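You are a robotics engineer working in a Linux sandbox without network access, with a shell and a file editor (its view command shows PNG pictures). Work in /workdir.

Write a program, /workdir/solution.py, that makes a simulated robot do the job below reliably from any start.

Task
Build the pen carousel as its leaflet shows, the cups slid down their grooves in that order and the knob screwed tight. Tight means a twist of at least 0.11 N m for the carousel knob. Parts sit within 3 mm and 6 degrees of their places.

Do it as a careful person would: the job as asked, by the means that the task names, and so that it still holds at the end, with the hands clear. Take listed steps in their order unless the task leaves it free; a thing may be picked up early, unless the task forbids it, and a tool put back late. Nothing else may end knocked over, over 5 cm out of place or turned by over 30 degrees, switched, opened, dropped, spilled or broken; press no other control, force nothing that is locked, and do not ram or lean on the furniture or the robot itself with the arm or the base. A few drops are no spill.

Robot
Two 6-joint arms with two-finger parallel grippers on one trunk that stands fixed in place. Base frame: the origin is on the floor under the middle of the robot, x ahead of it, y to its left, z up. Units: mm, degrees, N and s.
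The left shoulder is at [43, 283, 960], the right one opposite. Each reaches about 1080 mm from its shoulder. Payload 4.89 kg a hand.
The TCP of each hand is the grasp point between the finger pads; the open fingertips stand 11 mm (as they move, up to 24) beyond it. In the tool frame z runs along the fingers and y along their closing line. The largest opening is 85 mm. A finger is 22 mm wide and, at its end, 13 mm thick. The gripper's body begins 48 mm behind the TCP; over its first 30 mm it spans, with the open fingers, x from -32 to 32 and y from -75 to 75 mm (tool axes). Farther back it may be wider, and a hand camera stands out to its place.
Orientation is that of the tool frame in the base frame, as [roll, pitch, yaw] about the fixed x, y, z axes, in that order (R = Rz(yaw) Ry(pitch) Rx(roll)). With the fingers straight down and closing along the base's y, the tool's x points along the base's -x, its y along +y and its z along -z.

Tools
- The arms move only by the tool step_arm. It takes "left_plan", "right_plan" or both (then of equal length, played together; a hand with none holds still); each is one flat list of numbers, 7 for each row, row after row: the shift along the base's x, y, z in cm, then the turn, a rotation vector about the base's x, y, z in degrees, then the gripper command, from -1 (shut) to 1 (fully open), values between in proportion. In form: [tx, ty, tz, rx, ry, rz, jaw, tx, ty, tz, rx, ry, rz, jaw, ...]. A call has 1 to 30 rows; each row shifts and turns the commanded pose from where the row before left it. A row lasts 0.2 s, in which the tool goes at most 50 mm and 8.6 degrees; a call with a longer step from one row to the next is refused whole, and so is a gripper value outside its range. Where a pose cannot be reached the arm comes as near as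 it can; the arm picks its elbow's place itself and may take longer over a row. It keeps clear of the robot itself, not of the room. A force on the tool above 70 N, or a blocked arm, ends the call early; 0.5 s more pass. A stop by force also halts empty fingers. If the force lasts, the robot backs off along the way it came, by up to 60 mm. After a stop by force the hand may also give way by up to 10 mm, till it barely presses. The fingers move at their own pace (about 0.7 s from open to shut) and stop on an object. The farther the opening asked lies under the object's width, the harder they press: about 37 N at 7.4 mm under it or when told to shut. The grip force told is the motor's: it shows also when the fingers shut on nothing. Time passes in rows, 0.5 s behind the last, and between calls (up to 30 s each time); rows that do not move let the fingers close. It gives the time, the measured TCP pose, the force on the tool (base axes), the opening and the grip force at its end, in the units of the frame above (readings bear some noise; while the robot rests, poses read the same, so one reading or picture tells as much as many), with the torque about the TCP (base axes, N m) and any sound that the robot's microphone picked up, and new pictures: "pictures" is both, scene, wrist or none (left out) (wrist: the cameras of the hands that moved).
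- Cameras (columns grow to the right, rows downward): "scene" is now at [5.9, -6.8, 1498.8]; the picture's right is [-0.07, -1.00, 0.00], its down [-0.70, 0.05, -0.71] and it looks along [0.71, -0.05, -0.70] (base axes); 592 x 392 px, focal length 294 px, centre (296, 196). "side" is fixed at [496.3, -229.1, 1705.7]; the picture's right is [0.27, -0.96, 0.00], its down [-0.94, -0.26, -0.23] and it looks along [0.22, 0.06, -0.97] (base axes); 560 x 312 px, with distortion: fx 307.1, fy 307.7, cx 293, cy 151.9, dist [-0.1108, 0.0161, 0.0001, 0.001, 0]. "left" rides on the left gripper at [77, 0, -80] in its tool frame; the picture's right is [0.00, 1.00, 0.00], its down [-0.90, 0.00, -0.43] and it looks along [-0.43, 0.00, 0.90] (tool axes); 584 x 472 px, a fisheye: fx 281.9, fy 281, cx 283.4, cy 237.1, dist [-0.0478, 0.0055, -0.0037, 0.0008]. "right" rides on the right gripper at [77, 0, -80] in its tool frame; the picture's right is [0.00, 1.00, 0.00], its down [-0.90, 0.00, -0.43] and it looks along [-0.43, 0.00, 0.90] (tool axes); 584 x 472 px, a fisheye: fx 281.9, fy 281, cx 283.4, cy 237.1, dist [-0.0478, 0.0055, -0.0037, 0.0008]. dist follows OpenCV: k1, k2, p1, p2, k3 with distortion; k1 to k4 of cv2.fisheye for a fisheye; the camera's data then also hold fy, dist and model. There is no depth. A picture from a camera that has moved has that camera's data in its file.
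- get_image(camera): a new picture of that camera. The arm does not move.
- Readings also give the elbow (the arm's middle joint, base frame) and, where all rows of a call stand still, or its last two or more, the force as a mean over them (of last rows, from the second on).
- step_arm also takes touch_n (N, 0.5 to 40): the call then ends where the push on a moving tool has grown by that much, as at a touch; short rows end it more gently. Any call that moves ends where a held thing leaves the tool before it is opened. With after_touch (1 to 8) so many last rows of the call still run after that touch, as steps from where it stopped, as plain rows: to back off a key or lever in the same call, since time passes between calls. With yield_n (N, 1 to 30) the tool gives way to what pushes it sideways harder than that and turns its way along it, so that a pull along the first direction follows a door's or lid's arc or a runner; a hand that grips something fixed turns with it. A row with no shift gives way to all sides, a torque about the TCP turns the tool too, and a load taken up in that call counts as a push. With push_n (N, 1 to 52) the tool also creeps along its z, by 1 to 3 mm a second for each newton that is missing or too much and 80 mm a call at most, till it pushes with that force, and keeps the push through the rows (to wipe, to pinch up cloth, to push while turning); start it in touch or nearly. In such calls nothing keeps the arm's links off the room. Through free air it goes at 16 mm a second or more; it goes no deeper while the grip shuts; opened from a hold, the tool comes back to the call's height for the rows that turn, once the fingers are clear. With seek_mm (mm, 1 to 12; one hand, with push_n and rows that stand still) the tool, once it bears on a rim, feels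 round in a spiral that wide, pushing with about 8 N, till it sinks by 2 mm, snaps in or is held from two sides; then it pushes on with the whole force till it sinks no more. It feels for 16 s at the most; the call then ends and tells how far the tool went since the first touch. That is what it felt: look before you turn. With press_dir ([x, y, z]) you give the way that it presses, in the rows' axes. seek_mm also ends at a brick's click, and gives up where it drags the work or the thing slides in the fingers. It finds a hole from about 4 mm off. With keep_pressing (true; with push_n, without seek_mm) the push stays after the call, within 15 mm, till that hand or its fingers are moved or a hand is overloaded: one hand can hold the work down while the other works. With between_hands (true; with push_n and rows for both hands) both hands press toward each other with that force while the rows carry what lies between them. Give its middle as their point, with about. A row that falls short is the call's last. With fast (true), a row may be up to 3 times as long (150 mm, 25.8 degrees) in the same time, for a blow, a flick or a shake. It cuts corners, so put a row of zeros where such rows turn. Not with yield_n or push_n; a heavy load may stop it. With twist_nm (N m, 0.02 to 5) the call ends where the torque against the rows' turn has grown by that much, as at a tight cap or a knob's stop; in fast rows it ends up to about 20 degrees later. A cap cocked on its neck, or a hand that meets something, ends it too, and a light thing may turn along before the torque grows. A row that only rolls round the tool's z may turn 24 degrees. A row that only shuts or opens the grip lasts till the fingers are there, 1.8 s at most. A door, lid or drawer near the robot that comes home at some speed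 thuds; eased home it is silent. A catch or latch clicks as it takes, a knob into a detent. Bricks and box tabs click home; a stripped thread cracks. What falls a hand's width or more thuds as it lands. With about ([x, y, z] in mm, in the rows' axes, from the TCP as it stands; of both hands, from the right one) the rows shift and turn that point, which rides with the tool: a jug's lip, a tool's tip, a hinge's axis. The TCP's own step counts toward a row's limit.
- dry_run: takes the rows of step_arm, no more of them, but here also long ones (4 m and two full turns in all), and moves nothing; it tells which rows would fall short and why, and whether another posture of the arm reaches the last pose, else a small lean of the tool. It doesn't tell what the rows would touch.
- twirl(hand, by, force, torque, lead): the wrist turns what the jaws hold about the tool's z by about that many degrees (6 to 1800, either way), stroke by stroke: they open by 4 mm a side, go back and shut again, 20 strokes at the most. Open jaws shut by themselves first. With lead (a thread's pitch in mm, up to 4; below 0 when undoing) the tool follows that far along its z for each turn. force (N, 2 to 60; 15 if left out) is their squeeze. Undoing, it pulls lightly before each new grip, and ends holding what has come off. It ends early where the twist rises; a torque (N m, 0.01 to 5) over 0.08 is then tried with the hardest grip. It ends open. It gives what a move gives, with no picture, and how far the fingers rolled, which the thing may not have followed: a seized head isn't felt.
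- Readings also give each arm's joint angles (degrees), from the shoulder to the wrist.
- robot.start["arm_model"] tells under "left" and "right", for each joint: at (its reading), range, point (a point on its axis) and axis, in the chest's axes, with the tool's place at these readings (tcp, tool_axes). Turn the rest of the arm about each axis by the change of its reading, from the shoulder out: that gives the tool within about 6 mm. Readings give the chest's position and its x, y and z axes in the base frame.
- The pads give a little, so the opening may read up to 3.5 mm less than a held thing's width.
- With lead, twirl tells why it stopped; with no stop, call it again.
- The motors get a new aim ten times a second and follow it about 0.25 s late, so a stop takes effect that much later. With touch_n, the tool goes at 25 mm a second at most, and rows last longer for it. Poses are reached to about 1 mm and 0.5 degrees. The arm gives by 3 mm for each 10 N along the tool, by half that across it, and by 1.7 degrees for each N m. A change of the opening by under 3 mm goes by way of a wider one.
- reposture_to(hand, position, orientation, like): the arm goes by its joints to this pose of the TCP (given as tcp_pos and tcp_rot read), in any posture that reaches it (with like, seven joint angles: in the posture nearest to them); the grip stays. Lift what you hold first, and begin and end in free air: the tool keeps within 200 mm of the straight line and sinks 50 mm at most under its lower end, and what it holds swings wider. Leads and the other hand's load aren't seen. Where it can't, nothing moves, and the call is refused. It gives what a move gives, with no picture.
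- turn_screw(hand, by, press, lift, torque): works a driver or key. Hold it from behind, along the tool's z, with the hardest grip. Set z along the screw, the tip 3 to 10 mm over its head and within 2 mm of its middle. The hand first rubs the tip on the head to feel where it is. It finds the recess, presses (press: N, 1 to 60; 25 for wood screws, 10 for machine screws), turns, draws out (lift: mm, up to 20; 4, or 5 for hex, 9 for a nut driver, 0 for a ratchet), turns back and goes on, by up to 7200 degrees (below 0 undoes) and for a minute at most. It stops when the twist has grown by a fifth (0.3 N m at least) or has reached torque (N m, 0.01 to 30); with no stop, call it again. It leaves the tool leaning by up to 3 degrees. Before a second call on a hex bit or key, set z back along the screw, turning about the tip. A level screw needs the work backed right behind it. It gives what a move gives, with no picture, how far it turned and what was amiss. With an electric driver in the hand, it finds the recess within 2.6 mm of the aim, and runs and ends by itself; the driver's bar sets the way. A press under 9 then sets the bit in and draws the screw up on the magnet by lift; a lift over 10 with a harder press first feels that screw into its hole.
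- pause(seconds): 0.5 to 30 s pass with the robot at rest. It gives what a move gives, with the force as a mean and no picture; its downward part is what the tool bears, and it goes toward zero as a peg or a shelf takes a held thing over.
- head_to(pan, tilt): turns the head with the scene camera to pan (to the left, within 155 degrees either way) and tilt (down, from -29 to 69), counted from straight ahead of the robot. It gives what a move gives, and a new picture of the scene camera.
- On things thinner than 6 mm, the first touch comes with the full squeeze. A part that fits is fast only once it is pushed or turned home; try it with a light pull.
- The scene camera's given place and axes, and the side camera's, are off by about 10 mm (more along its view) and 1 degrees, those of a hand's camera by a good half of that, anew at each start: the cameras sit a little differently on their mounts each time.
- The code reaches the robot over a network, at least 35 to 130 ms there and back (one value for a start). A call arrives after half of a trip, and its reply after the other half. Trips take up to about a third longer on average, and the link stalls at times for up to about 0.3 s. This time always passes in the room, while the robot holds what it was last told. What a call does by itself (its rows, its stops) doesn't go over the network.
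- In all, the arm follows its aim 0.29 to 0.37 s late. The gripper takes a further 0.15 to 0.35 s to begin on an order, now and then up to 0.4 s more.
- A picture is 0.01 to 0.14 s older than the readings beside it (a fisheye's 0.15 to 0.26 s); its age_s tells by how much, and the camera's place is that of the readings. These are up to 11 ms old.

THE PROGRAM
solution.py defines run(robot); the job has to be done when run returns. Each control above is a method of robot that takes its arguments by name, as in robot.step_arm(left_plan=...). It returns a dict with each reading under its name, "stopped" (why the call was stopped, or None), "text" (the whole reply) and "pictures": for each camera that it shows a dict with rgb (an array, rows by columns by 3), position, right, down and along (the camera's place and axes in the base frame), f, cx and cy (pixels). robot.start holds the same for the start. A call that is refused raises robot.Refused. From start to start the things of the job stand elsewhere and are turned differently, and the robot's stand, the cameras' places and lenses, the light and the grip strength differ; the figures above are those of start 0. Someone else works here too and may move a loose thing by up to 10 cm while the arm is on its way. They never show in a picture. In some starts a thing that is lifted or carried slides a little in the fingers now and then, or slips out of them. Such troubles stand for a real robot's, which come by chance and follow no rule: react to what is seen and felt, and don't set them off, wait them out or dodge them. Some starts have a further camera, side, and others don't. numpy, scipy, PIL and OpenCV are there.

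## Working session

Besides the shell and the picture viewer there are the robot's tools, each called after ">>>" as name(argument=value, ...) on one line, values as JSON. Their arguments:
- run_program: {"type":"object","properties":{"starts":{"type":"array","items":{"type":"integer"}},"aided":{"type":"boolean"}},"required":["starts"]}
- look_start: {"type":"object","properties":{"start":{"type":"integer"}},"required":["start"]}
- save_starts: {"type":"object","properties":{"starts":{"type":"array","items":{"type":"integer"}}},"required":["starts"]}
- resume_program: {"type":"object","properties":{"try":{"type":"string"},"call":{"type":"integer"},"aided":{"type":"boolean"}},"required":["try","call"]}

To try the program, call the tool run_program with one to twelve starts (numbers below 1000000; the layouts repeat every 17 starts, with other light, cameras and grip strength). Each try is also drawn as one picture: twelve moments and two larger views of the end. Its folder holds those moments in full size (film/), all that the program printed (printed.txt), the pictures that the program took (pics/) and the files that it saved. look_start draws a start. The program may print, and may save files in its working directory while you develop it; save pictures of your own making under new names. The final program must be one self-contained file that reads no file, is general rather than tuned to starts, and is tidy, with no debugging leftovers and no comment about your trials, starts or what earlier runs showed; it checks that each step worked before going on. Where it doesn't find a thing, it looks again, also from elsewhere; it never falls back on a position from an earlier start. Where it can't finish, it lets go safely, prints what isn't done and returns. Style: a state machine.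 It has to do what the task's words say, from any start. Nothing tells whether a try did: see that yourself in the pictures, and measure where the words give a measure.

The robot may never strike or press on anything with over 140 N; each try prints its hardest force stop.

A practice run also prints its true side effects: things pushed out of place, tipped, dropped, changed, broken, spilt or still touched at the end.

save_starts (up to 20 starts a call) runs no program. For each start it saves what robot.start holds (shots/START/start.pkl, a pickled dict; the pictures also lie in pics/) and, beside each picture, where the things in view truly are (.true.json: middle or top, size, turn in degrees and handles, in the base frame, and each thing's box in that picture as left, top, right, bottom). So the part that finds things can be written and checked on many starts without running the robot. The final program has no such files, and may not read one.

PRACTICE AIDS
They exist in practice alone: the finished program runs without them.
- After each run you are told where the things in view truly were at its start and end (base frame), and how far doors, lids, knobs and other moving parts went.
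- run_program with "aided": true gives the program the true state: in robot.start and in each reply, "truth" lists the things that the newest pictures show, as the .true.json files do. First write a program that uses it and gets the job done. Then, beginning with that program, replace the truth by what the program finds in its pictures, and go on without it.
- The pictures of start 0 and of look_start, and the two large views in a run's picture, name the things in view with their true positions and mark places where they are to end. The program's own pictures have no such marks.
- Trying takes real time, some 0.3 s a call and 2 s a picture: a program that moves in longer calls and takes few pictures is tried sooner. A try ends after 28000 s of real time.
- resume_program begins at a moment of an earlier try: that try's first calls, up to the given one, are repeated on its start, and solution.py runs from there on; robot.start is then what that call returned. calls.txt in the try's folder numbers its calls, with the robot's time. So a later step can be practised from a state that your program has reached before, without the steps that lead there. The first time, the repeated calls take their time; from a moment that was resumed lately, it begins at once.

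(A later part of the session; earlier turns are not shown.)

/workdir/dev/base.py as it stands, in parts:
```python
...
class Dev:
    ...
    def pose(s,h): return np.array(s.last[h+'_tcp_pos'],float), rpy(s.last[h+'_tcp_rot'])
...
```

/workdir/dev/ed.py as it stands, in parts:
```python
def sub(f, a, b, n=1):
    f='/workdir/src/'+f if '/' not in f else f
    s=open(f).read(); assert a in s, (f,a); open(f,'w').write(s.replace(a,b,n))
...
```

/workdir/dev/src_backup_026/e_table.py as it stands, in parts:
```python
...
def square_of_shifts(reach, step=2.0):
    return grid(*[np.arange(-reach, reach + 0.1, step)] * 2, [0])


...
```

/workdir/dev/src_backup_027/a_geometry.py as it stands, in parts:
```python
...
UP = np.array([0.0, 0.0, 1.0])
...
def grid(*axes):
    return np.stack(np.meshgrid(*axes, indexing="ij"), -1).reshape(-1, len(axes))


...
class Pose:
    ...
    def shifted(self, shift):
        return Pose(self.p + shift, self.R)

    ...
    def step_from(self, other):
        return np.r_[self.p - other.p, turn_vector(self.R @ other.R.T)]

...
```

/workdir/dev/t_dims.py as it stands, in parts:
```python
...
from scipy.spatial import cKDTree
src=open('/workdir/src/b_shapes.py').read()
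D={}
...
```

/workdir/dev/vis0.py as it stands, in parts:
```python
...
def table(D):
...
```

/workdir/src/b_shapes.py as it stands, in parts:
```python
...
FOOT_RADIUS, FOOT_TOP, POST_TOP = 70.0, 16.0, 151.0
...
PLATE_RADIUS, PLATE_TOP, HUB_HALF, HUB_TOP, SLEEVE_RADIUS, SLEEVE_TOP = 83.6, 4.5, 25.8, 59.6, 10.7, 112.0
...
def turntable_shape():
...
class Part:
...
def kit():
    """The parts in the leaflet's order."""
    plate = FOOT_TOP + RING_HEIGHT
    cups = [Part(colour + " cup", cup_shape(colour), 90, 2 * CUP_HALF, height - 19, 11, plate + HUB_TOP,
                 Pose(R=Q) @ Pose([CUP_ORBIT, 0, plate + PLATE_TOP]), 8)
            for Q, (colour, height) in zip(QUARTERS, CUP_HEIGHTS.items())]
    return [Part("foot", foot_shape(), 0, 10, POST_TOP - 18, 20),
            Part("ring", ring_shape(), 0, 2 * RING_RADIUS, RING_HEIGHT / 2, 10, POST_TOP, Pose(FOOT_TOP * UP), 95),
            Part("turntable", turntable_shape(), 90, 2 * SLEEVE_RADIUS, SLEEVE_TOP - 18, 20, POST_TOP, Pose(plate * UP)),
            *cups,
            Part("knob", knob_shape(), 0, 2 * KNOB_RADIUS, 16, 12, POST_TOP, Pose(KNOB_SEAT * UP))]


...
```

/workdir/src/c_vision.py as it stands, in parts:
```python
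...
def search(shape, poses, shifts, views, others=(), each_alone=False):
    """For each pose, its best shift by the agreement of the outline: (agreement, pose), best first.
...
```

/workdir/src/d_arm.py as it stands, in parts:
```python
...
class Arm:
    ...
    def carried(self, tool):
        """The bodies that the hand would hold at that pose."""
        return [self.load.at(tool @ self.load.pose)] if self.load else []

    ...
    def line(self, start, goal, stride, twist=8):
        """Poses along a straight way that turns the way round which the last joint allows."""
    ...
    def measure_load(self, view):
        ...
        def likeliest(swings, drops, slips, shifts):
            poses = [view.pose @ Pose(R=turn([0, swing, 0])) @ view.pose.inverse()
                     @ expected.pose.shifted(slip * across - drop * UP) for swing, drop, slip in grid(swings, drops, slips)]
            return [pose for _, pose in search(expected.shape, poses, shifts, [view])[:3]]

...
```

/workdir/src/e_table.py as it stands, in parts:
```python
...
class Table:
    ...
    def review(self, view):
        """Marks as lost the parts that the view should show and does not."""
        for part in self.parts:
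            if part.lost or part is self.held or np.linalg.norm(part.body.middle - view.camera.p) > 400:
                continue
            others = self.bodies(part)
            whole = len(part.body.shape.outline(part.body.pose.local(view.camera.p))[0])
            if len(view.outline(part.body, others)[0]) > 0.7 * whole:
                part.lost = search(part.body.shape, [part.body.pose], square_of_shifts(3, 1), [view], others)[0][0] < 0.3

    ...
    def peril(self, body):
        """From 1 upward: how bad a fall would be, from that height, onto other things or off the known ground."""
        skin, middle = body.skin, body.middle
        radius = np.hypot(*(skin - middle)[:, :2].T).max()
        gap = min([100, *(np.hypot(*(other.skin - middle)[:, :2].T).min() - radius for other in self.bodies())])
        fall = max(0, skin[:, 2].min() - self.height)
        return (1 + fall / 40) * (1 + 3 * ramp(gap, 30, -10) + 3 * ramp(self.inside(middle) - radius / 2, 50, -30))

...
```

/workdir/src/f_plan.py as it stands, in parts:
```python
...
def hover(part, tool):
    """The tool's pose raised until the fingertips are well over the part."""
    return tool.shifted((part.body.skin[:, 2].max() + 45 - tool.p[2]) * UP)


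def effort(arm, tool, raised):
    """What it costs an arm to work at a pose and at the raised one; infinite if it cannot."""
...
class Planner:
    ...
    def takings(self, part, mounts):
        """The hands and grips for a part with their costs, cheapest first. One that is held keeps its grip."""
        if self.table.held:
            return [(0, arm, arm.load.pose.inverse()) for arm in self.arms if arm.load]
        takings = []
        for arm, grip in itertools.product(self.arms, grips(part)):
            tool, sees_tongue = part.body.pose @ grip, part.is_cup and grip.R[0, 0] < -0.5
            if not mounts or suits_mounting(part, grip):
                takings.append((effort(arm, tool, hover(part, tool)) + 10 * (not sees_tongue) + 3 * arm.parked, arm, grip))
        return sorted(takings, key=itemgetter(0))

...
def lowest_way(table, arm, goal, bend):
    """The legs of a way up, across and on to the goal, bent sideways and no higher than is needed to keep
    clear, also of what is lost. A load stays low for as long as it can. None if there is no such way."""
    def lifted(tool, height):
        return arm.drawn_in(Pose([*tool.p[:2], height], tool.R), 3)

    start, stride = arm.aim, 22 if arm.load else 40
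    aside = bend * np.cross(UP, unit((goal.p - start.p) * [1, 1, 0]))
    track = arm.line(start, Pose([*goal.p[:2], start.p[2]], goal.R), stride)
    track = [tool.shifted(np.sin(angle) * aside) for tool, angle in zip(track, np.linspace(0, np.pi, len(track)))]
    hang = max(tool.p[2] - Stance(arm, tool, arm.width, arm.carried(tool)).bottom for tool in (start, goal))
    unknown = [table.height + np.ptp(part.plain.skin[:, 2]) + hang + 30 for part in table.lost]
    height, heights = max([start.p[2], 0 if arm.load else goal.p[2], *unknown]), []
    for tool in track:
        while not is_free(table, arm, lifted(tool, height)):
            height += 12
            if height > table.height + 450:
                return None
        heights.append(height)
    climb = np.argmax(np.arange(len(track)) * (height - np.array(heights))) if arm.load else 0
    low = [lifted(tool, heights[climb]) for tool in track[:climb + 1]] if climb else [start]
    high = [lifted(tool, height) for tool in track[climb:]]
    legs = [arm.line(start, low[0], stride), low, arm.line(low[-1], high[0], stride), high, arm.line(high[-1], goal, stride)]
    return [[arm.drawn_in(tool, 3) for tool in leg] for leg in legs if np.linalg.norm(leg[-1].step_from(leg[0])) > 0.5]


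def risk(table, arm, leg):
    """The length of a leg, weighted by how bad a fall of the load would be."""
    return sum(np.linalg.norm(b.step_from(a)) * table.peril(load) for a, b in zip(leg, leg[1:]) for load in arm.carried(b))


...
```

```bash
cd /workdir; PYTHONPATH=dev python3 - <<'E'
from ed import *
sub('b_shapes.py', '''            Part("turntable", turntable_shape(), 90, 2 * SLEEVE_RADIUS, SLEEVE_TOP - 18, 20, POST_TOP, Pose(plate * UP)),''',
'''            Part("turntable", turntable_shape(), 90, 2 * SLEEVE_RADIUS, SLEEVE_TOP - 18, 20, POST_TOP,
                 Pose(plate * UP)),''')
sub('d_arm.py', '''                     @ expected.pose.shifted(slip * across - drop * UP) for swing, drop, slip in grid(swings, drops, slips)]''',
'''                     @ expected.pose.shifted(slip * across - drop * UP)
                     for swing, drop, slip in grid(swings, drops, slips)]''')
sub('e_table.py', '''                part.lost = search(part.body.shape, [part.body.pose], square_of_shifts(3, 1), [view], others)[0][0] < 0.3''',
'''                (agreement, _), = search(part.body.shape, [part.body.pose], square_of_shifts(3, 1), [view], others)
                part.lost = agreement < 0.3''')
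sub('f_plan.py', '''                takings.append((effort(arm, tool, hover(part, tool)) + 10 * (not sees_tongue) + 3 * arm.parked, arm, grip))''',
'''                cost = effort(arm, tool, hover(part, tool)) + 10 * (not sees_tongue) + 3 * arm.parked
                takings.append((cost, arm, grip))''')
sub('f_plan.py', '''    legs = [arm.line(start, low[0], stride), low, arm.line(low[-1], high[0], stride), high, arm.line(high[-1], goal, stride)]''',
'''    legs = [arm.line(start, low[0], stride), low, arm.line(low[-1], high[0], stride), high,
            arm.line(high[-1], goal, stride)]''')
sub('f_plan.py', '''    return sum(np.linalg.norm(b.step_from(a)) * table.peril(load) for a, b in zip(leg, leg[1:]) for load in arm.carried(b))''',
'''    return sum(np.linalg.norm(b.step_from(a)) * table.peril(load)
               for a, b in zip(leg, leg[1:]) for load in arm.carried(b))''')
E
./build.sh
```

```text
2040 solution.py
```

>>> run_program(starts=[185,186,187,188,189,190,191,192,193,194,195,196])

```text
start 185: the program ran to its end; ended at 838 s after 399 calls; force stops 0; side effects: none; picture: runs/030_start185/film.png
truly, at the start (base frame, mm): carousel foot middle [889.0, -59.0, 805.0], turned 93.0 degrees; bearing ring middle [719.0, -61.0, 734.0], turned 63.0 degrees; carousel turntable middle [907.0, 149.0, 786.0], turned -75.0 degrees; red pen cup middle [991.0, -202.0, 780.0], turned 123.0 degrees; yellow pen cup middle [739.0, 39.0, 774.0], turned 69.0 degrees; teal pen cup middle [780.0, -186.0, 768.0], turned 33.0 degrees; blue pen cup middle [746.0, -331.0, 762.0], turned 108.0 degrees; carousel knob middle [750.0, 109.0, 743.0], turned -175.0 degrees; teal washi tape roll middle [770.0, 300.0, 742.0], turned -90.0 degrees
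truly, at the end (base frame, mm): carousel foot middle [828.0, -128.0, 805.0], turned 88.0 degrees; bearing ring middle [829.0, -128.0, 750.0], turned 54.0 degrees; carousel turntable middle [829.0, -128.0, 811.0], turned -34.0 degrees; red pen cup middle [855.0, -88.0, 810.0], turned 56.0 degrees; yellow pen cup middle [789.0, -101.0, 804.0], turned 146.0 degrees; teal pen cup middle [802.0, -168.0, 798.0], turned -124.0 degrees; blue pen cup middle [869.0, -155.0, 792.0], turned -33.0 degrees; carousel knob middle [828.0, -128.0, 881.0], turned -178.0 degrees
built 7 t 838.3

start 186: the program ran to its end; ended at 765 s after 342 calls; force stops 0; side effects: none; picture: runs/030_start186/film.png
truly, at the start (base frame, mm): carousel foot middle [749.0, -197.0, 805.0], turned -95.0 degrees; bearing ring middle [922.0, -201.0, 734.0], turned 134.0 degrees; carousel turntable middle [846.0, 67.0, 786.0], turned 3.0 degrees; red pen cup middle [781.0, -416.0, 780.0], turned 122.0 degrees; yellow pen cup middle [912.0, -308.0, 774.0], turned -6.0 degrees; teal pen cup middle [670.0, 2.0, 768.0], turned 81.0 degrees; blue pen cup middle [692.0, -325.0, 762.0], turned -59.0 degrees; carousel knob middle [695.0, 115.0, 743.0], turned 147.0 degrees; teal washi tape roll middle [720.0, 200.0, 742.0], turned -90.0 degrees; yellow washi tape roll middle [830.0, 205.0, 737.0], turned -90.0 degrees; tape stand middle [760.0, 330.0, 761.0], turned -90.0 degrees
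truly, at the end (base frame, mm): carousel foot middle [749.0, -197.0, 805.0], turned -95.0 degrees; bearing ring middle [749.0, -198.0, 750.0], turned 106.0 degrees; carousel turntable middle [749.0, -197.0, 811.0], turned 1.0 degrees; red pen cup middle [747.0, -148.0, 810.0], turned 92.0 degrees; yellow pen cup middle [700.0, -199.0, 804.0], turned -178.0 degrees; teal pen cup middle [750.0, -245.0, 798.0], turned -88.0 degrees; blue pen cup middle [797.0, -196.0, 792.0], turned 1.0 degrees; carousel knob middle [749.0, -197.0, 881.0], turned -113.0 degrees; tape spindle middle [780.0, 470.0, 783.0], turned -90.0 degrees
built 7 t 764.8

start 187: the program ran to its end; ended at 702 s after 308 calls; force stops 0; side effects: none; picture: runs/030_start187/film.png
truly, at the start (base frame, mm): carousel foot middle [734.0, -96.0, 805.0], turned -98.0 degrees; bearing ring middle [623.0, 72.0, 734.0], turned -10.0 degrees; carousel turntable middle [804.0, 123.0, 786.0], turned -73.0 degrees; red pen cup middle [725.0, -291.0, 780.0], turned -96.0 degrees; yellow pen cup middle [849.0, -241.0, 774.0], turned 151.0 degrees; teal pen cup middle [904.0, -85.0, 768.0], turned 76.0 degrees; blue pen cup middle [639.0, -237.0, 762.0], turned -132.0 degrees; carousel knob middle [654.0, 199.0, 743.0], turned 172.0 degrees; teal washi tape roll middle [670.0, 300.0, 742.0], turned -90.0 degrees; yellow washi tape roll middle [780.0, 305.0, 737.0], turned -90.0 degrees; tape stand middle [710.0, 430.0, 761.0], turned -90.0 degrees
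truly, at the end (base frame, mm): carousel foot middle [734.0, -96.0, 805.0], turned -99.0 degrees; bearing ring middle [734.0, -96.0, 750.0], turned -19.0 degrees; carousel turntable middle [733.0, -96.0, 811.0], turned -94.0 degrees; red pen cup middle [731.0, -144.0, 810.0], turned -93.0 degrees; yellow pen cup middle [781.0, -99.0, 804.0], turned -3.0 degrees; teal pen cup middle [735.0, -47.0, 798.0], turned 88.0 degrees; blue pen cup middle [685.0, -93.0, 792.0], turned 177.0 degrees; carousel knob middle [734.0, -96.0, 881.0], turned 162.0 degrees; tape spindle middle [730.0, 570.0, 783.0], turned -90.0 degrees; tape stand middle [710.0, 430.0, 761.0], turned -90.0 degrees; teal washi tape roll middle [670.0, 300.0, 742.0], turned -90.0 degrees
built 7 t 701.7

start 188: the program ran to its end; ended at 717 s after 294 calls; force stops 0; side effects: none; picture: runs/030_start188/film.png
truly, at the start (base frame, mm): carousel foot middle [753.0, -27.0, 805.0], turned -94.0 degrees; bearing ring middle [617.0, -29.0, 734.0], turned 50.0 degrees; carousel turntable middle [833.0, 172.0, 786.0], turned -89.0 degrees; red pen cup middle [661.0, -270.0, 780.0], turned 118.0 degrees; yellow pen cup middle [639.0, -179.0, 774.0], turned 109.0 degrees; teal pen cup middle [804.0, -166.0, 768.0], turned 174.0 degrees; blue pen cup middle [892.0, -335.0, 762.0], turned -179.0 degrees; carousel knob middle [695.0, 158.0, 743.0], turned -102.0 degrees; teal washi tape roll middle [670.0, 300.0, 742.0], turned -90.0 degrees; yellow washi tape roll middle [780.0, 305.0, 737.0], turned -90.0 degrees; tape stand middle [710.0, 430.0, 761.0], turned -90.0 degrees; pink washi tape roll middle [860.0, 390.0, 737.0], turned -90.0 degrees; blue washi tape roll middle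 [860.0, 475.0, 740.0], turned -90.0 degrees; tape spindle middle [730.0, 570.0, 783.0], turned -90.0 degrees
truly, at the end (base frame, mm): carousel foot middle [753.0, -27.0, 805.0], turned -96.0 degrees; bearing ring middle [753.0, -27.0, 750.0], turned 42.0 degrees; carousel turntable middle [753.0, -27.0, 811.0], turned -109.0 degrees; red pen cup middle [769.0, 18.0, 810.0], turned 71.0 degrees; yellow pen cup middle [708.0, -12.0, 804.0], turned 161.0 degrees; teal pen cup middle [738.0, -73.0, 798.0], turned -108.0 degrees; blue pen cup middle [799.0, -43.0, 792.0], turned -19.0 degrees; carousel knob middle [753.0, -27.0, 881.0], turned 7.0 degrees; tape spindle middle [730.0, 570.0, 783.0], turned -90.0 degrees; tape stand middle [710.0, 430.0, 761.0], turned -90.0 degrees; teal washi tape roll middle [670.0, 300.0, 742.0], turned -90.0 degrees
built 7 t 717.1

start 189: the program ran to its end; ended at 730 s after 334 calls; force stops 0; side effects: none; picture: runs/030_start189/film.png
truly, at the start (base frame, mm): carousel foot middle [757.0, -63.0, 805.0], turned -87.0 degrees; bearing ring middle [768.0, -205.0, 734.0], turned -56.0 degrees; carousel turntable middle [821.0, 136.0, 786.0], turned -72.0 degrees; red pen cup middle [669.0, -271.0, 780.0], turned 169.0 degrees; yellow pen cup middle [644.0, -190.0, 774.0], turned -94.0 degrees; teal pen cup middle [910.0, -135.0, 768.0], turned -108.0 degrees; blue pen cup middle [834.0, -301.0, 762.0], turned 10.0 degrees; carousel knob middle [682.0, 63.0, 743.0], turned 87.0 degrees; teal washi tape roll middle [670.0, 300.0, 742.0], turned -90.0 degrees; yellow washi tape roll middle [780.0, 305.0, 737.0], turned -90.0 degrees; tape stand middle [710.0, 430.0, 761.0], turned -90.0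 degrees
truly, at the end (base frame, mm): carousel foot middle [757.0, -63.0, 805.0], turned -87.0 degrees; bearing ring middle [757.0, -63.0, 750.0], turned -31.0 degrees; carousel turntable middle [757.0, -63.0, 811.0], turned -91.0 degrees; red pen cup middle [757.0, -15.0, 810.0], turned 89.0 degrees; yellow pen cup middle [708.0, -63.0, 804.0], turned 179.0 degrees; teal pen cup middle [756.0, -111.0, 798.0], turned -91.0 degrees; blue pen cup middle [806.0, -64.0, 792.0], turned 0.0 degrees; carousel knob middle [757.0, -63.0, 881.0], turned 85.0 degrees; tape spindle middle [730.0, 570.0, 783.0], turned -90.0 degrees; tape stand middle [710.0, 430.0, 761.0], turned -90.0 degrees; teal washi tape roll middle [670.0, 300.0, 742.0], turned -90.0 degrees
built 7 t 730.1

start 190: the program ran to its end; ended at 726 s after 304 calls; force stops 0; side effects: none; picture: runs/030_start190/film.png
truly, at the start (base frame, mm): carousel foot middle [730.0, -60.0, 805.0], turned -90.0 degrees; bearing ring middle [650.0, 61.0, 734.0], turned -102.0 degrees; carousel turntable middle [794.0, 136.0, 786.0], turned -87.0 degrees; red pen cup middle [745.0, -306.0, 780.0], turned 29.0 degrees; yellow pen cup middle [736.0, -196.0, 774.0], turned -98.0 degrees; teal pen cup middle [848.0, -152.0, 768.0], turned -11.0 degrees; blue pen cup middle [647.0, -297.0, 762.0], turned -112.0 degrees; carousel knob middle [850.0, -27.0, 743.0], turned -13.0 degrees; teal washi tape roll middle [670.0, 300.0, 742.0], turned -90.0 degrees; yellow washi tape roll middle [780.0, 305.0, 737.0], turned -90.0 degrees; tape stand middle [710.0, 430.0, 761.0], turned -90.0 degrees
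truly, at the end (base frame, mm): carousel foot middle [730.0, -60.0, 805.0], turned -90.0 degrees; bearing ring middle [730.0, -60.0, 750.0], turned -95.0 degrees; carousel turntable middle [730.0, -60.0, 811.0], turned -108.0 degrees; red pen cup middle [745.0, -14.0, 810.0], turned 72.0 degrees; yellow pen cup middle [684.0, -45.0, 804.0], turned 162.0 degrees; teal pen cup middle [715.0, -106.0, 798.0], turned -107.0 degrees; blue pen cup middle [776.0, -75.0, 792.0], turned -18.0 degrees; carousel knob middle [730.0, -60.0, 881.0], turned -52.0 degrees; tape spindle middle [730.0, 570.0, 783.0], turned -90.0 degrees; tape stand middle [710.0, 430.0, 761.0], turned -90.0 degrees; teal washi tape roll middle [670.0, 300.0, 742.0], turned -90.0 degrees
built 7 t 726.3

start 191: the program ran to its end; ended at 673 s after 297 calls; force stops 0; side effects: none; picture: runs/030_start191/film.png
truly, at the start (base frame, mm): carousel foot middle [709.0, -62.0, 805.0], turned -86.0 degrees; bearing ring middle [892.0, -99.0, 734.0], turned 97.0 degrees; carousel turntable middle [751.0, 124.0, 786.0], turned -95.0 degrees; red pen cup middle [665.0, -233.0, 780.0], turned 69.0 degrees; yellow pen cup middle [764.0, -248.0, 774.0], turned -77.0 degrees; teal pen cup middle [834.0, -352.0, 768.0], turned 75.0 degrees; blue pen cup middle [856.0, -186.0, 762.0], turned 7.0 degrees; carousel knob middle [878.0, 85.0, 743.0], turned 51.0 degrees; teal washi tape roll middle [670.0, 300.0, 742.0], turned -90.0 degrees; yellow washi tape roll middle [780.0, 305.0, 737.0], turned -90.0 degrees; tape stand middle [710.0, 430.0, 761.0], turned -90.0 degrees; pink washi tape roll middle [860.0, 390.0, 737.0], turned -90.0 degrees; tape spindle middle [730.0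, 570.0, 783.0], turned -90.0 degrees; blue washi tape roll middle [860.0, 475.0, 740.0], turned -90.0 degrees
truly, at the end (base frame, mm): carousel foot middle [709.0, -62.0, 805.0], turned -86.0 degrees; bearing ring middle [708.0, -62.0, 750.0], turned 88.0 degrees; carousel turntable middle [709.0, -62.0, 811.0], turned -108.0 degrees; red pen cup middle [724.0, -16.0, 810.0], turned 73.0 degrees; yellow pen cup middle [663.0, -48.0, 804.0], turned 163.0 degrees; teal pen cup middle [694.0, -108.0, 798.0], turned -108.0 degrees; blue pen cup middle [755.0, -77.0, 792.0], turned -17.0 degrees; carousel knob middle [709.0, -62.0, 881.0], turned 175.0 degrees; tape spindle middle [730.0, 570.0, 783.0], turned -90.0 degrees; tape stand middle [710.0, 430.0, 761.0], turned -90.0 degrees; teal washi tape roll middle [670.0, 300.0, 742.0], turned -90.0 degrees
built 7 t 673.3

start 192: the program ran to its end; ended at 1703 s after 804 calls; force stops 0; side effects: none; picture: runs/030_start192/film.png
truly, at the start (base frame, mm): carousel foot middle [765.0, -78.0, 805.0], turned -105.0 degrees; bearing ring middle [619.0, 23.0, 734.0], turned 37.0 degrees; carousel turntable middle [782.0, 121.0, 786.0], turned -98.0 degrees; red pen cup middle [791.0, -388.0, 780.0], turned 141.0 degrees; yellow pen cup middle [898.0, -248.0, 774.0], turned 34.0 degrees; teal pen cup middle [790.0, -264.0, 768.0], turned -155.0 degrees; blue pen cup middle [683.0, -212.0, 762.0], turned 177.0 degrees; carousel knob middle [592.0, 219.0, 743.0], turned 59.0 degrees; teal washi tape roll middle [670.0, 300.0, 742.0], turned -90.0 degrees; yellow washi tape roll middle [780.0, 305.0, 737.0], turned -90.0 degrees; tape stand middle [710.0, 430.0, 761.0], turned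 -90.0 degrees
truly, at the end (base frame, mm): carousel foot middle [765.0, -78.0, 805.0], turned -105.0 degrees; bearing ring middle [765.0, -78.0, 750.0], turned 44.0 degrees; carousel turntable middle [766.0, -78.0, 811.0], turned -123.0 degrees; red pen cup middle [792.0, -38.0, 810.0], turned 57.0 degrees; yellow pen cup middle [725.0, -53.0, 804.0], turned 148.0 degrees; teal pen cup middle [740.0, -119.0, 798.0], turned -123.0 degrees; blue pen cup middle [807.0, -104.0, 792.0], turned -31.0 degrees; carousel knob middle [792.0, -28.0, 777.0], turned -176.0 degrees; tape spindle middle [730.0, 570.0, 783.0], turned -90.0 degrees; tape stand middle [710.0, 430.0, 761.0], turned -90.0 degrees; teal washi tape roll middle [670.0, 300.0, 742.0], turned -90.0 degrees
built 6 t 1703.2

start 193: the program ran to its end; ended at 687 s after 320 calls; force stops 0; side effects: none; picture: runs/030_start193/film.png
truly, at the start (base frame, mm): carousel foot middle [842.0, -115.0, 805.0], turned -90.0 degrees; bearing ring middle [726.0, 42.0, 734.0], turned 86.0 degrees; carousel turntable middle [918.0, 68.0, 786.0], turned -85.0 degrees; red pen cup middle [791.0, -374.0, 780.0], turned 133.0 degrees; yellow pen cup middle [712.0, -117.0, 774.0], turned -172.0 degrees; teal pen cup middle [895.0, -256.0, 768.0], turned -159.0 degrees; blue pen cup middle [800.0, -253.0, 762.0], turned -111.0 degrees; carousel knob middle [797.0, 118.0, 743.0], turned 96.0 degrees; teal washi tape roll middle [770.0, 250.0, 742.0], turned -90.0 degrees; tape stand middle [810.0, 380.0, 761.0], turned -90.0 degrees; yellow washi tape roll middle [880.0, 255.0, 737.0], turned -90.0 degrees
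truly, at the end (base frame, mm): carousel foot middle [827.0, -136.0, 805.0], turned -90.0 degrees; bearing ring middle [827.0, -136.0, 750.0], turned 72.0 degrees; carousel turntable middle [826.0, -136.0, 811.0], turned -74.0 degrees; red pen cup middle [813.0, -89.0, 810.0], turned 105.0 degrees; yellow pen cup middle [780.0, -149.0, 804.0], turned -164.0 degrees; teal pen cup middle [839.0, -182.0, 798.0], turned -74.0 degrees; blue pen cup middle [873.0, -123.0, 792.0], turned 16.0 degrees; carousel knob middle [827.0, -136.0, 881.0], turned 83.0 degrees
built 7 t 686.6

start 194: the program ran to its end; ended at 680 s after 287 calls; force stops 0; side effects: none; picture: runs/030_start194/film.png
truly, at the start (base frame, mm): carousel foot middle [742.0, -74.0, 805.0], turned -91.0 degrees; bearing ring middle [849.0, -10.0, 734.0], turned 91.0 degrees; carousel turntable middle [795.0, 143.0, 786.0], turned 64.0 degrees; red pen cup middle [823.0, -341.0, 780.0], turned -112.0 degrees; yellow pen cup middle [718.0, -216.0, 774.0], turned -9.0 degrees; teal pen cup middle [889.0, -159.0, 768.0], turned 133.0 degrees; blue pen cup middle [612.0, -5.0, 762.0], turned 83.0 degrees; carousel knob middle [641.0, 213.0, 743.0], turned -39.0 degrees; teal washi tape roll middle [670.0, 300.0, 742.0], turned -90.0 degrees; yellow washi tape roll middle [780.0, 305.0, 737.0], turned -90.0 degrees; tape stand middle [710.0, 430.0, 761.0], turned -90.0 degrees
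truly, at the end (base frame, mm): carousel foot middle [742.0, -74.0, 805.0], turned -92.0 degrees; bearing ring middle [742.0, -73.0, 750.0], turned 87.0 degrees; carousel turntable middle [742.0, -74.0, 811.0], turned 45.0 degrees; red pen cup middle [776.0, -107.0, 810.0], turned -45.0 degrees; yellow pen cup middle [776.0, -40.0, 804.0], turned 45.0 degrees; teal pen cup middle [708.0, -40.0, 798.0], turned 135.0 degrees; blue pen cup middle [708.0, -108.0, 792.0], turned -135.0 degrees; carousel knob middle [742.0, -74.0, 881.0], turned -54.0 degrees; tape spindle middle [730.0, 570.0, 783.0], turned -90.0 degrees; tape stand middle [710.0, 430.0, 761.0], turned -90.0 degrees; teal washi tape roll middle [670.0, 300.0, 742.0], turned -90.0 degrees
built 7 t 680.4

start 195: the program ran to its end; ended at 726 s after 327 calls; force stops 0; side effects: none; picture: runs/030_start195/film.png
truly, at the start (base frame, mm): carousel foot middle [839.0, -121.0, 805.0], turned 56.0 degrees; bearing ring middle [636.0, -55.0, 734.0], turned 85.0 degrees; carousel turntable middle [841.0, 130.0, 786.0], turned -180.0 degrees; red pen cup middle [800.0, -279.0, 780.0], turned -41.0 degrees; yellow pen cup middle [664.0, -208.0, 774.0], turned -49.0 degrees; teal pen cup middle [900.0, -453.0, 768.0], turned 68.0 degrees; blue pen cup middle [744.0, -417.0, 762.0], turned -102.0 degrees; carousel knob middle [625.0, 52.0, 743.0], turned 110.0 degrees; teal washi tape roll middle [670.0, 250.0, 742.0], turned -90.0 degrees; yellow washi tape roll middle [780.0, 255.0, 737.0], turned -90.0 degrees; tape stand middle [710.0, 380.0, 761.0], turned -90.0 degrees; pink washi tape roll middle [860.0, 340.0, 737.0], turned -90.0 degrees; tape spindle middle [730.0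, 520.0, 783.0], turned -90.0 degrees; blue washi tape roll middle [860.0, 425.0, 740.0], turned -90.0 degrees
truly, at the end (base frame, mm): carousel foot middle [816.0, -120.0, 805.0], turned 52.0 degrees; bearing ring middle [816.0, -120.0, 750.0], turned 85.0 degrees; carousel turntable middle [816.0, -120.0, 811.0], turned 179.0 degrees; red pen cup middle [864.0, -120.0, 810.0], turned -1.0 degrees; yellow pen cup middle [817.0, -71.0, 804.0], turned 88.0 degrees; teal pen cup middle [767.0, -119.0, 798.0], turned 178.0 degrees; blue pen cup middle [815.0, -168.0, 792.0], turned -91.0 degrees; carousel knob middle [816.0, -120.0, 881.0], turned -167.0 degrees; tape spindle middle [730.0, 520.0, 783.0], turned -90.0 degrees; tape stand middle [710.0, 380.0, 761.0], turned -90.0 degrees
built 7 t 726.5

start 196: the program ran to its end; ended at 717 s after 334 calls; force stops 0; side effects: none; picture: runs/030_start196/film.png
truly, at the start (base frame, mm): carousel foot middle [749.0, -46.0, 805.0], turned -80.0 degrees; bearing ring middle [628.0, 76.0, 734.0], turned -78.0 degrees; carousel turntable middle [798.0, 149.0, 786.0], turned -96.0 degrees; red pen cup middle [881.0, -9.0, 780.0], turned -48.0 degrees; yellow pen cup middle [787.0, -333.0, 774.0], turned 29.0 degrees; teal pen cup middle [655.0, -261.0, 768.0], turned -99.0 degrees; blue pen cup middle [835.0, -217.0, 762.0], turned 79.0 degrees; carousel knob middle [665.0, 210.0, 743.0], turned -113.0 degrees; teal washi tape roll middle [670.0, 300.0, 742.0], turned -90.0 degrees; yellow washi tape roll middle [780.0, 305.0, 737.0], turned -90.0 degrees; tape stand middle [710.0, 430.0, 761.0], turned -90.0 degrees; pink washi tape roll middle [860.0, 390.0, 737.0], turned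 -90.0 degrees
truly, at the end (base frame, mm): carousel foot middle [749.0, -46.0, 805.0], turned -82.0 degrees; bearing ring middle [749.0, -45.0, 750.0], turned -111.0 degrees; carousel turntable middle [749.0, -46.0, 811.0], turned -120.0 degrees; red pen cup middle [791.0, -69.0, 810.0], turned -30.0 degrees; yellow pen cup middle [774.0, -4.0, 804.0], turned 61.0 degrees; teal pen cup middle [708.0, -21.0, 798.0], turned 150.0 degrees; blue pen cup middle [726.0, -88.0, 792.0], turned -120.0 degrees; carousel knob middle [749.0, -46.0, 881.0], turned -36.0 degrees; tape spindle middle [730.0, 570.0, 783.0], turned -90.0 degrees; tape stand middle [710.0, 430.0, 761.0], turned -90.0 degrees; teal washi tape roll middle [670.0, 300.0, 742.0], turned -90.0 degrees
built 7 t 716.5
```

```bash
cd /workdir && python3 dev/judge.py 030 | grep -v vantage | grep -v mounts=True | head -80; ls runs/030_start192; wc -l runs/030_start192/trace.txt
```

```text
== 030_start185 END t=838 calls 
   0 plan right teal cup mounts=False cost 11 lean 0->0 roll 26->1 from [ 783. -185.  730.] to [ 819. -296.  730.] cpu 0.8
   62 plan right foot mounts=False cost 45 lean 12->12 roll -118->-114 from [889. -59. 730.] to [ 828. -128.  730.] cpu 1.3
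   125 carry: stopped in row 6 (left hand): the held thing left the tool; the commanded pose is now the measured one
   141 carry: the turntable does not sit in the fingers as it did
   148 plan left turntable mounts=False cost 23 lean 22->22 roll 134->104 from [920.   5. 879.] to [912.  88. 730.] cpu 0.2
   191 plan right red cup mounts=False cost 72 lean 12->12 roll 28->17 from [ 989. -199.  729.] to [814.  42. 730.] cpu 2.5
   253 carry: the yellow cup does not sit in the fingers as it did
   259 plan right yellow cup mounts=False cost 2 lean 0->0 roll 135->126 from [766. -94. 821.] to [729.  18. 730.] cpu 0.3
   probes ring:6.7 turn:7.7 red:6.6 yell:6.3 teal:5.3 blue:5.9 knob:5.5 examine 3
== 030_start186 END t=765 calls 
   153 plan right yellow cup mounts=False cost 24 lean 0->0 roll 86->-87 from [ 915. -308.  730.] to [ 909. -308.  730.] cpu 2.1
   202 The teal cup is not where it was.
   probes ring:1.5,5.2 turn:7.7 red:6.6 yell:5.8 teal:-0.4,5.4 blue:5.5 knob:1.0 examine 6
== 030_start187 END t=702 calls 
   144 carry: the yellow cup does not sit in the fingers as it did
   151 plan right yellow cup mounts=False cost 1 lean 0->1 roll -15->-5 from [806. -99. 819.] to [ 855. -236.  730.] cpu 0.5
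   189 plan right teal cup mounts=False cost 40 lean 12->12 roll 65->89 from [905. -82. 730.] to [ 852. -233.  730.] cpu 2.0
   probes ring:7.2 turn:7.8 red:6.0 yell:6.8 teal:6.6 blue:6.2 knob:6.1 examine 0
== 030_start188 END t=717 calls 
   44 The ring is not where it was.
   probes ring:7.3 turn:7.2 red:7.2 yell:6.0 teal:6.2 blue:6.3 knob:1.8 examine 3
== 030_start189 END t=730 calls 
   104 plan right red cup mounts=False cost 25 lean 0->0 roll 77->-2 from [ 665. -270.  730.] to [ 720. -281.  730.] cpu 2.8
   138 carry: the red cup does not sit in the fingers as it did
   145 plan right red cup mounts=False cost 6 lean 1->1 roll 67->60 from [757.   9. 810.] to [756. 127. 730.] cpu 0.4
   255 carry: stopped in row 4 (right hand): the held thing left the tool; the commanded pose is now the measured one
   probes ring:7.5 turn:7.0 red:6.7 yell:5.9 teal:5.7 blue:6.0 knob:5.1 examine 1
== 030_start190 END t=726 calls 
   0 plan right knob mounts=False cost 33 lean 0->0 roll 117->127 from [850. -27. 730.] to [ 648. -200.  730.] cpu 8.4
   106 carry: stopped in row 3 (left hand): the held thing left the tool; the commanded pose is now the measured one
   110 seated turntable False [0.77 0.52] [-0.06  0.02  0.36 -0.03 -0.08 -0.  ]
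   probes ring:7.6 turn:6.4 red:6.9 yell:6.5 teal:6.7 blue:6.1 knob:2.7 examine 0
== 030_start191 END t=673 calls 
   175 carry: the teal cup does not sit in the fingers as it did
   182 plan right teal cup mounts=False cost 1 lean 0->1 roll -120->-111 from [ 687. -134.  815.] to [ 671. -239.  730.] cpu 0.4
   probes ring:6.4 turn:7.5 red:6.5 yell:7.1 teal:-0.0,6.0 blue:5.7 knob:1.0 examine 1
== 030_start192 END t=1703 calls
   262 # 263 ['heard: thud']
   262 screw: the knob is not seen on the post
   327 plan left knob mounts=False cost 125 lean 45->35 roll 98->102 from [745. 141. 745.] to [732. 148. 730.] cpu 6.7
   329 The knob is not where it was.
   456 plan left knob mounts=False cost 120 lean 45->33 roll 96->99 from [742. 156. 746.] to [732. 160. 730.] cpu 6.0
   458 The knob is not where it was.
   583 plan left knob mounts=False cost 119 lean 45->32 roll 97->99 from [745. 158. 746.] to [732. 160. 730.] cpu 6.7
   585 The knob is not where it was.
   710 plan left knob mounts=False cost 121 lean 45->32 roll 99->98 from [748. 157. 745.] to [732. 160. 730.] cpu 7.6
   712 The knob is not where it was.
   777 Traceback (most recent call last):
   777 File "solution.py", line 2019, in run
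   777 try: job.run()
   777 ~~~~~~~^^
   777 File "solution.py", line 1553, in run
   777 state = state()
   777 File "solution.py", line 1995, in g
   777 out = f(s)
   777 File "solution.py", line 1676, in seek
   777 views = self.look_all_over()
   777 File "solution.py", line 1599, in look_all_over
   777 self.go(arm, arm.drawn_in(arm.viewpoint(target, distance, -arm.side * heading, pitch)))
   777 ~~~~~~~^^^^^^^^^^^^^^^^^^^^^^^^^^^^^^^^^^^^^^^^^^^^^^^^^^^^^^^^^^^^^^^^^^^^^^^^^^^^^^^^
   777 File "solution.py", line 1583, in go
   777 self.travel(arm, goal)
   777 ~~~~~~~~~~~^^^^^^^^^^^
   777 File "solution.py", line 1570, in travel
   777 arm.follow(leg)
   777 ~~~~~~~~~~^^^^^
   777 File "solution.py", line 805, in follow
   777 File "solution.py", line 792, in call
   777 reply = getattr(self.robot, control)(**arguments)
   777 File "solution.py", line 1954, in call
   777 if s.t > 1700: raise SystemError('too long')
   777 ^^^^^^^^^^^^^^^^^^^^^^^^^^^^^
   777 SystemError: too long
   probes ring:6.8 turn:8.5 red:7.0 yell:6.6 teal:6.1 blue:6.4 knob:5.4 examine 0
== 030_start193 END t=687 calls 
   0 plan right foot mounts=False cost 21 lean 0->0 roll -73->-71 from [ 842. -115.  729.] to [ 828. -140.  729.] cpu 1.1
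   94 plan left yellow cup mounts=False cost 21 lean 0->0 roll -141->21 from [ 709. -117.  729.] to [735.  16. 729.] cpu 0.8
   probes ring:7.4 turn:7.3 red:6.8 yell:5.4 teal:5.7 blue:6.3 knob:6.2 examine 2
== 030_start194 END t=680 calls 
calls.txt
film
film.png
log.pkl
pics
plan_329.pkl
plan_458.pkl
plan_585.pkl
plan_712.pkl
printed.txt
solution.py
trace.txt
293 runs/030_start192/trace.txt
```

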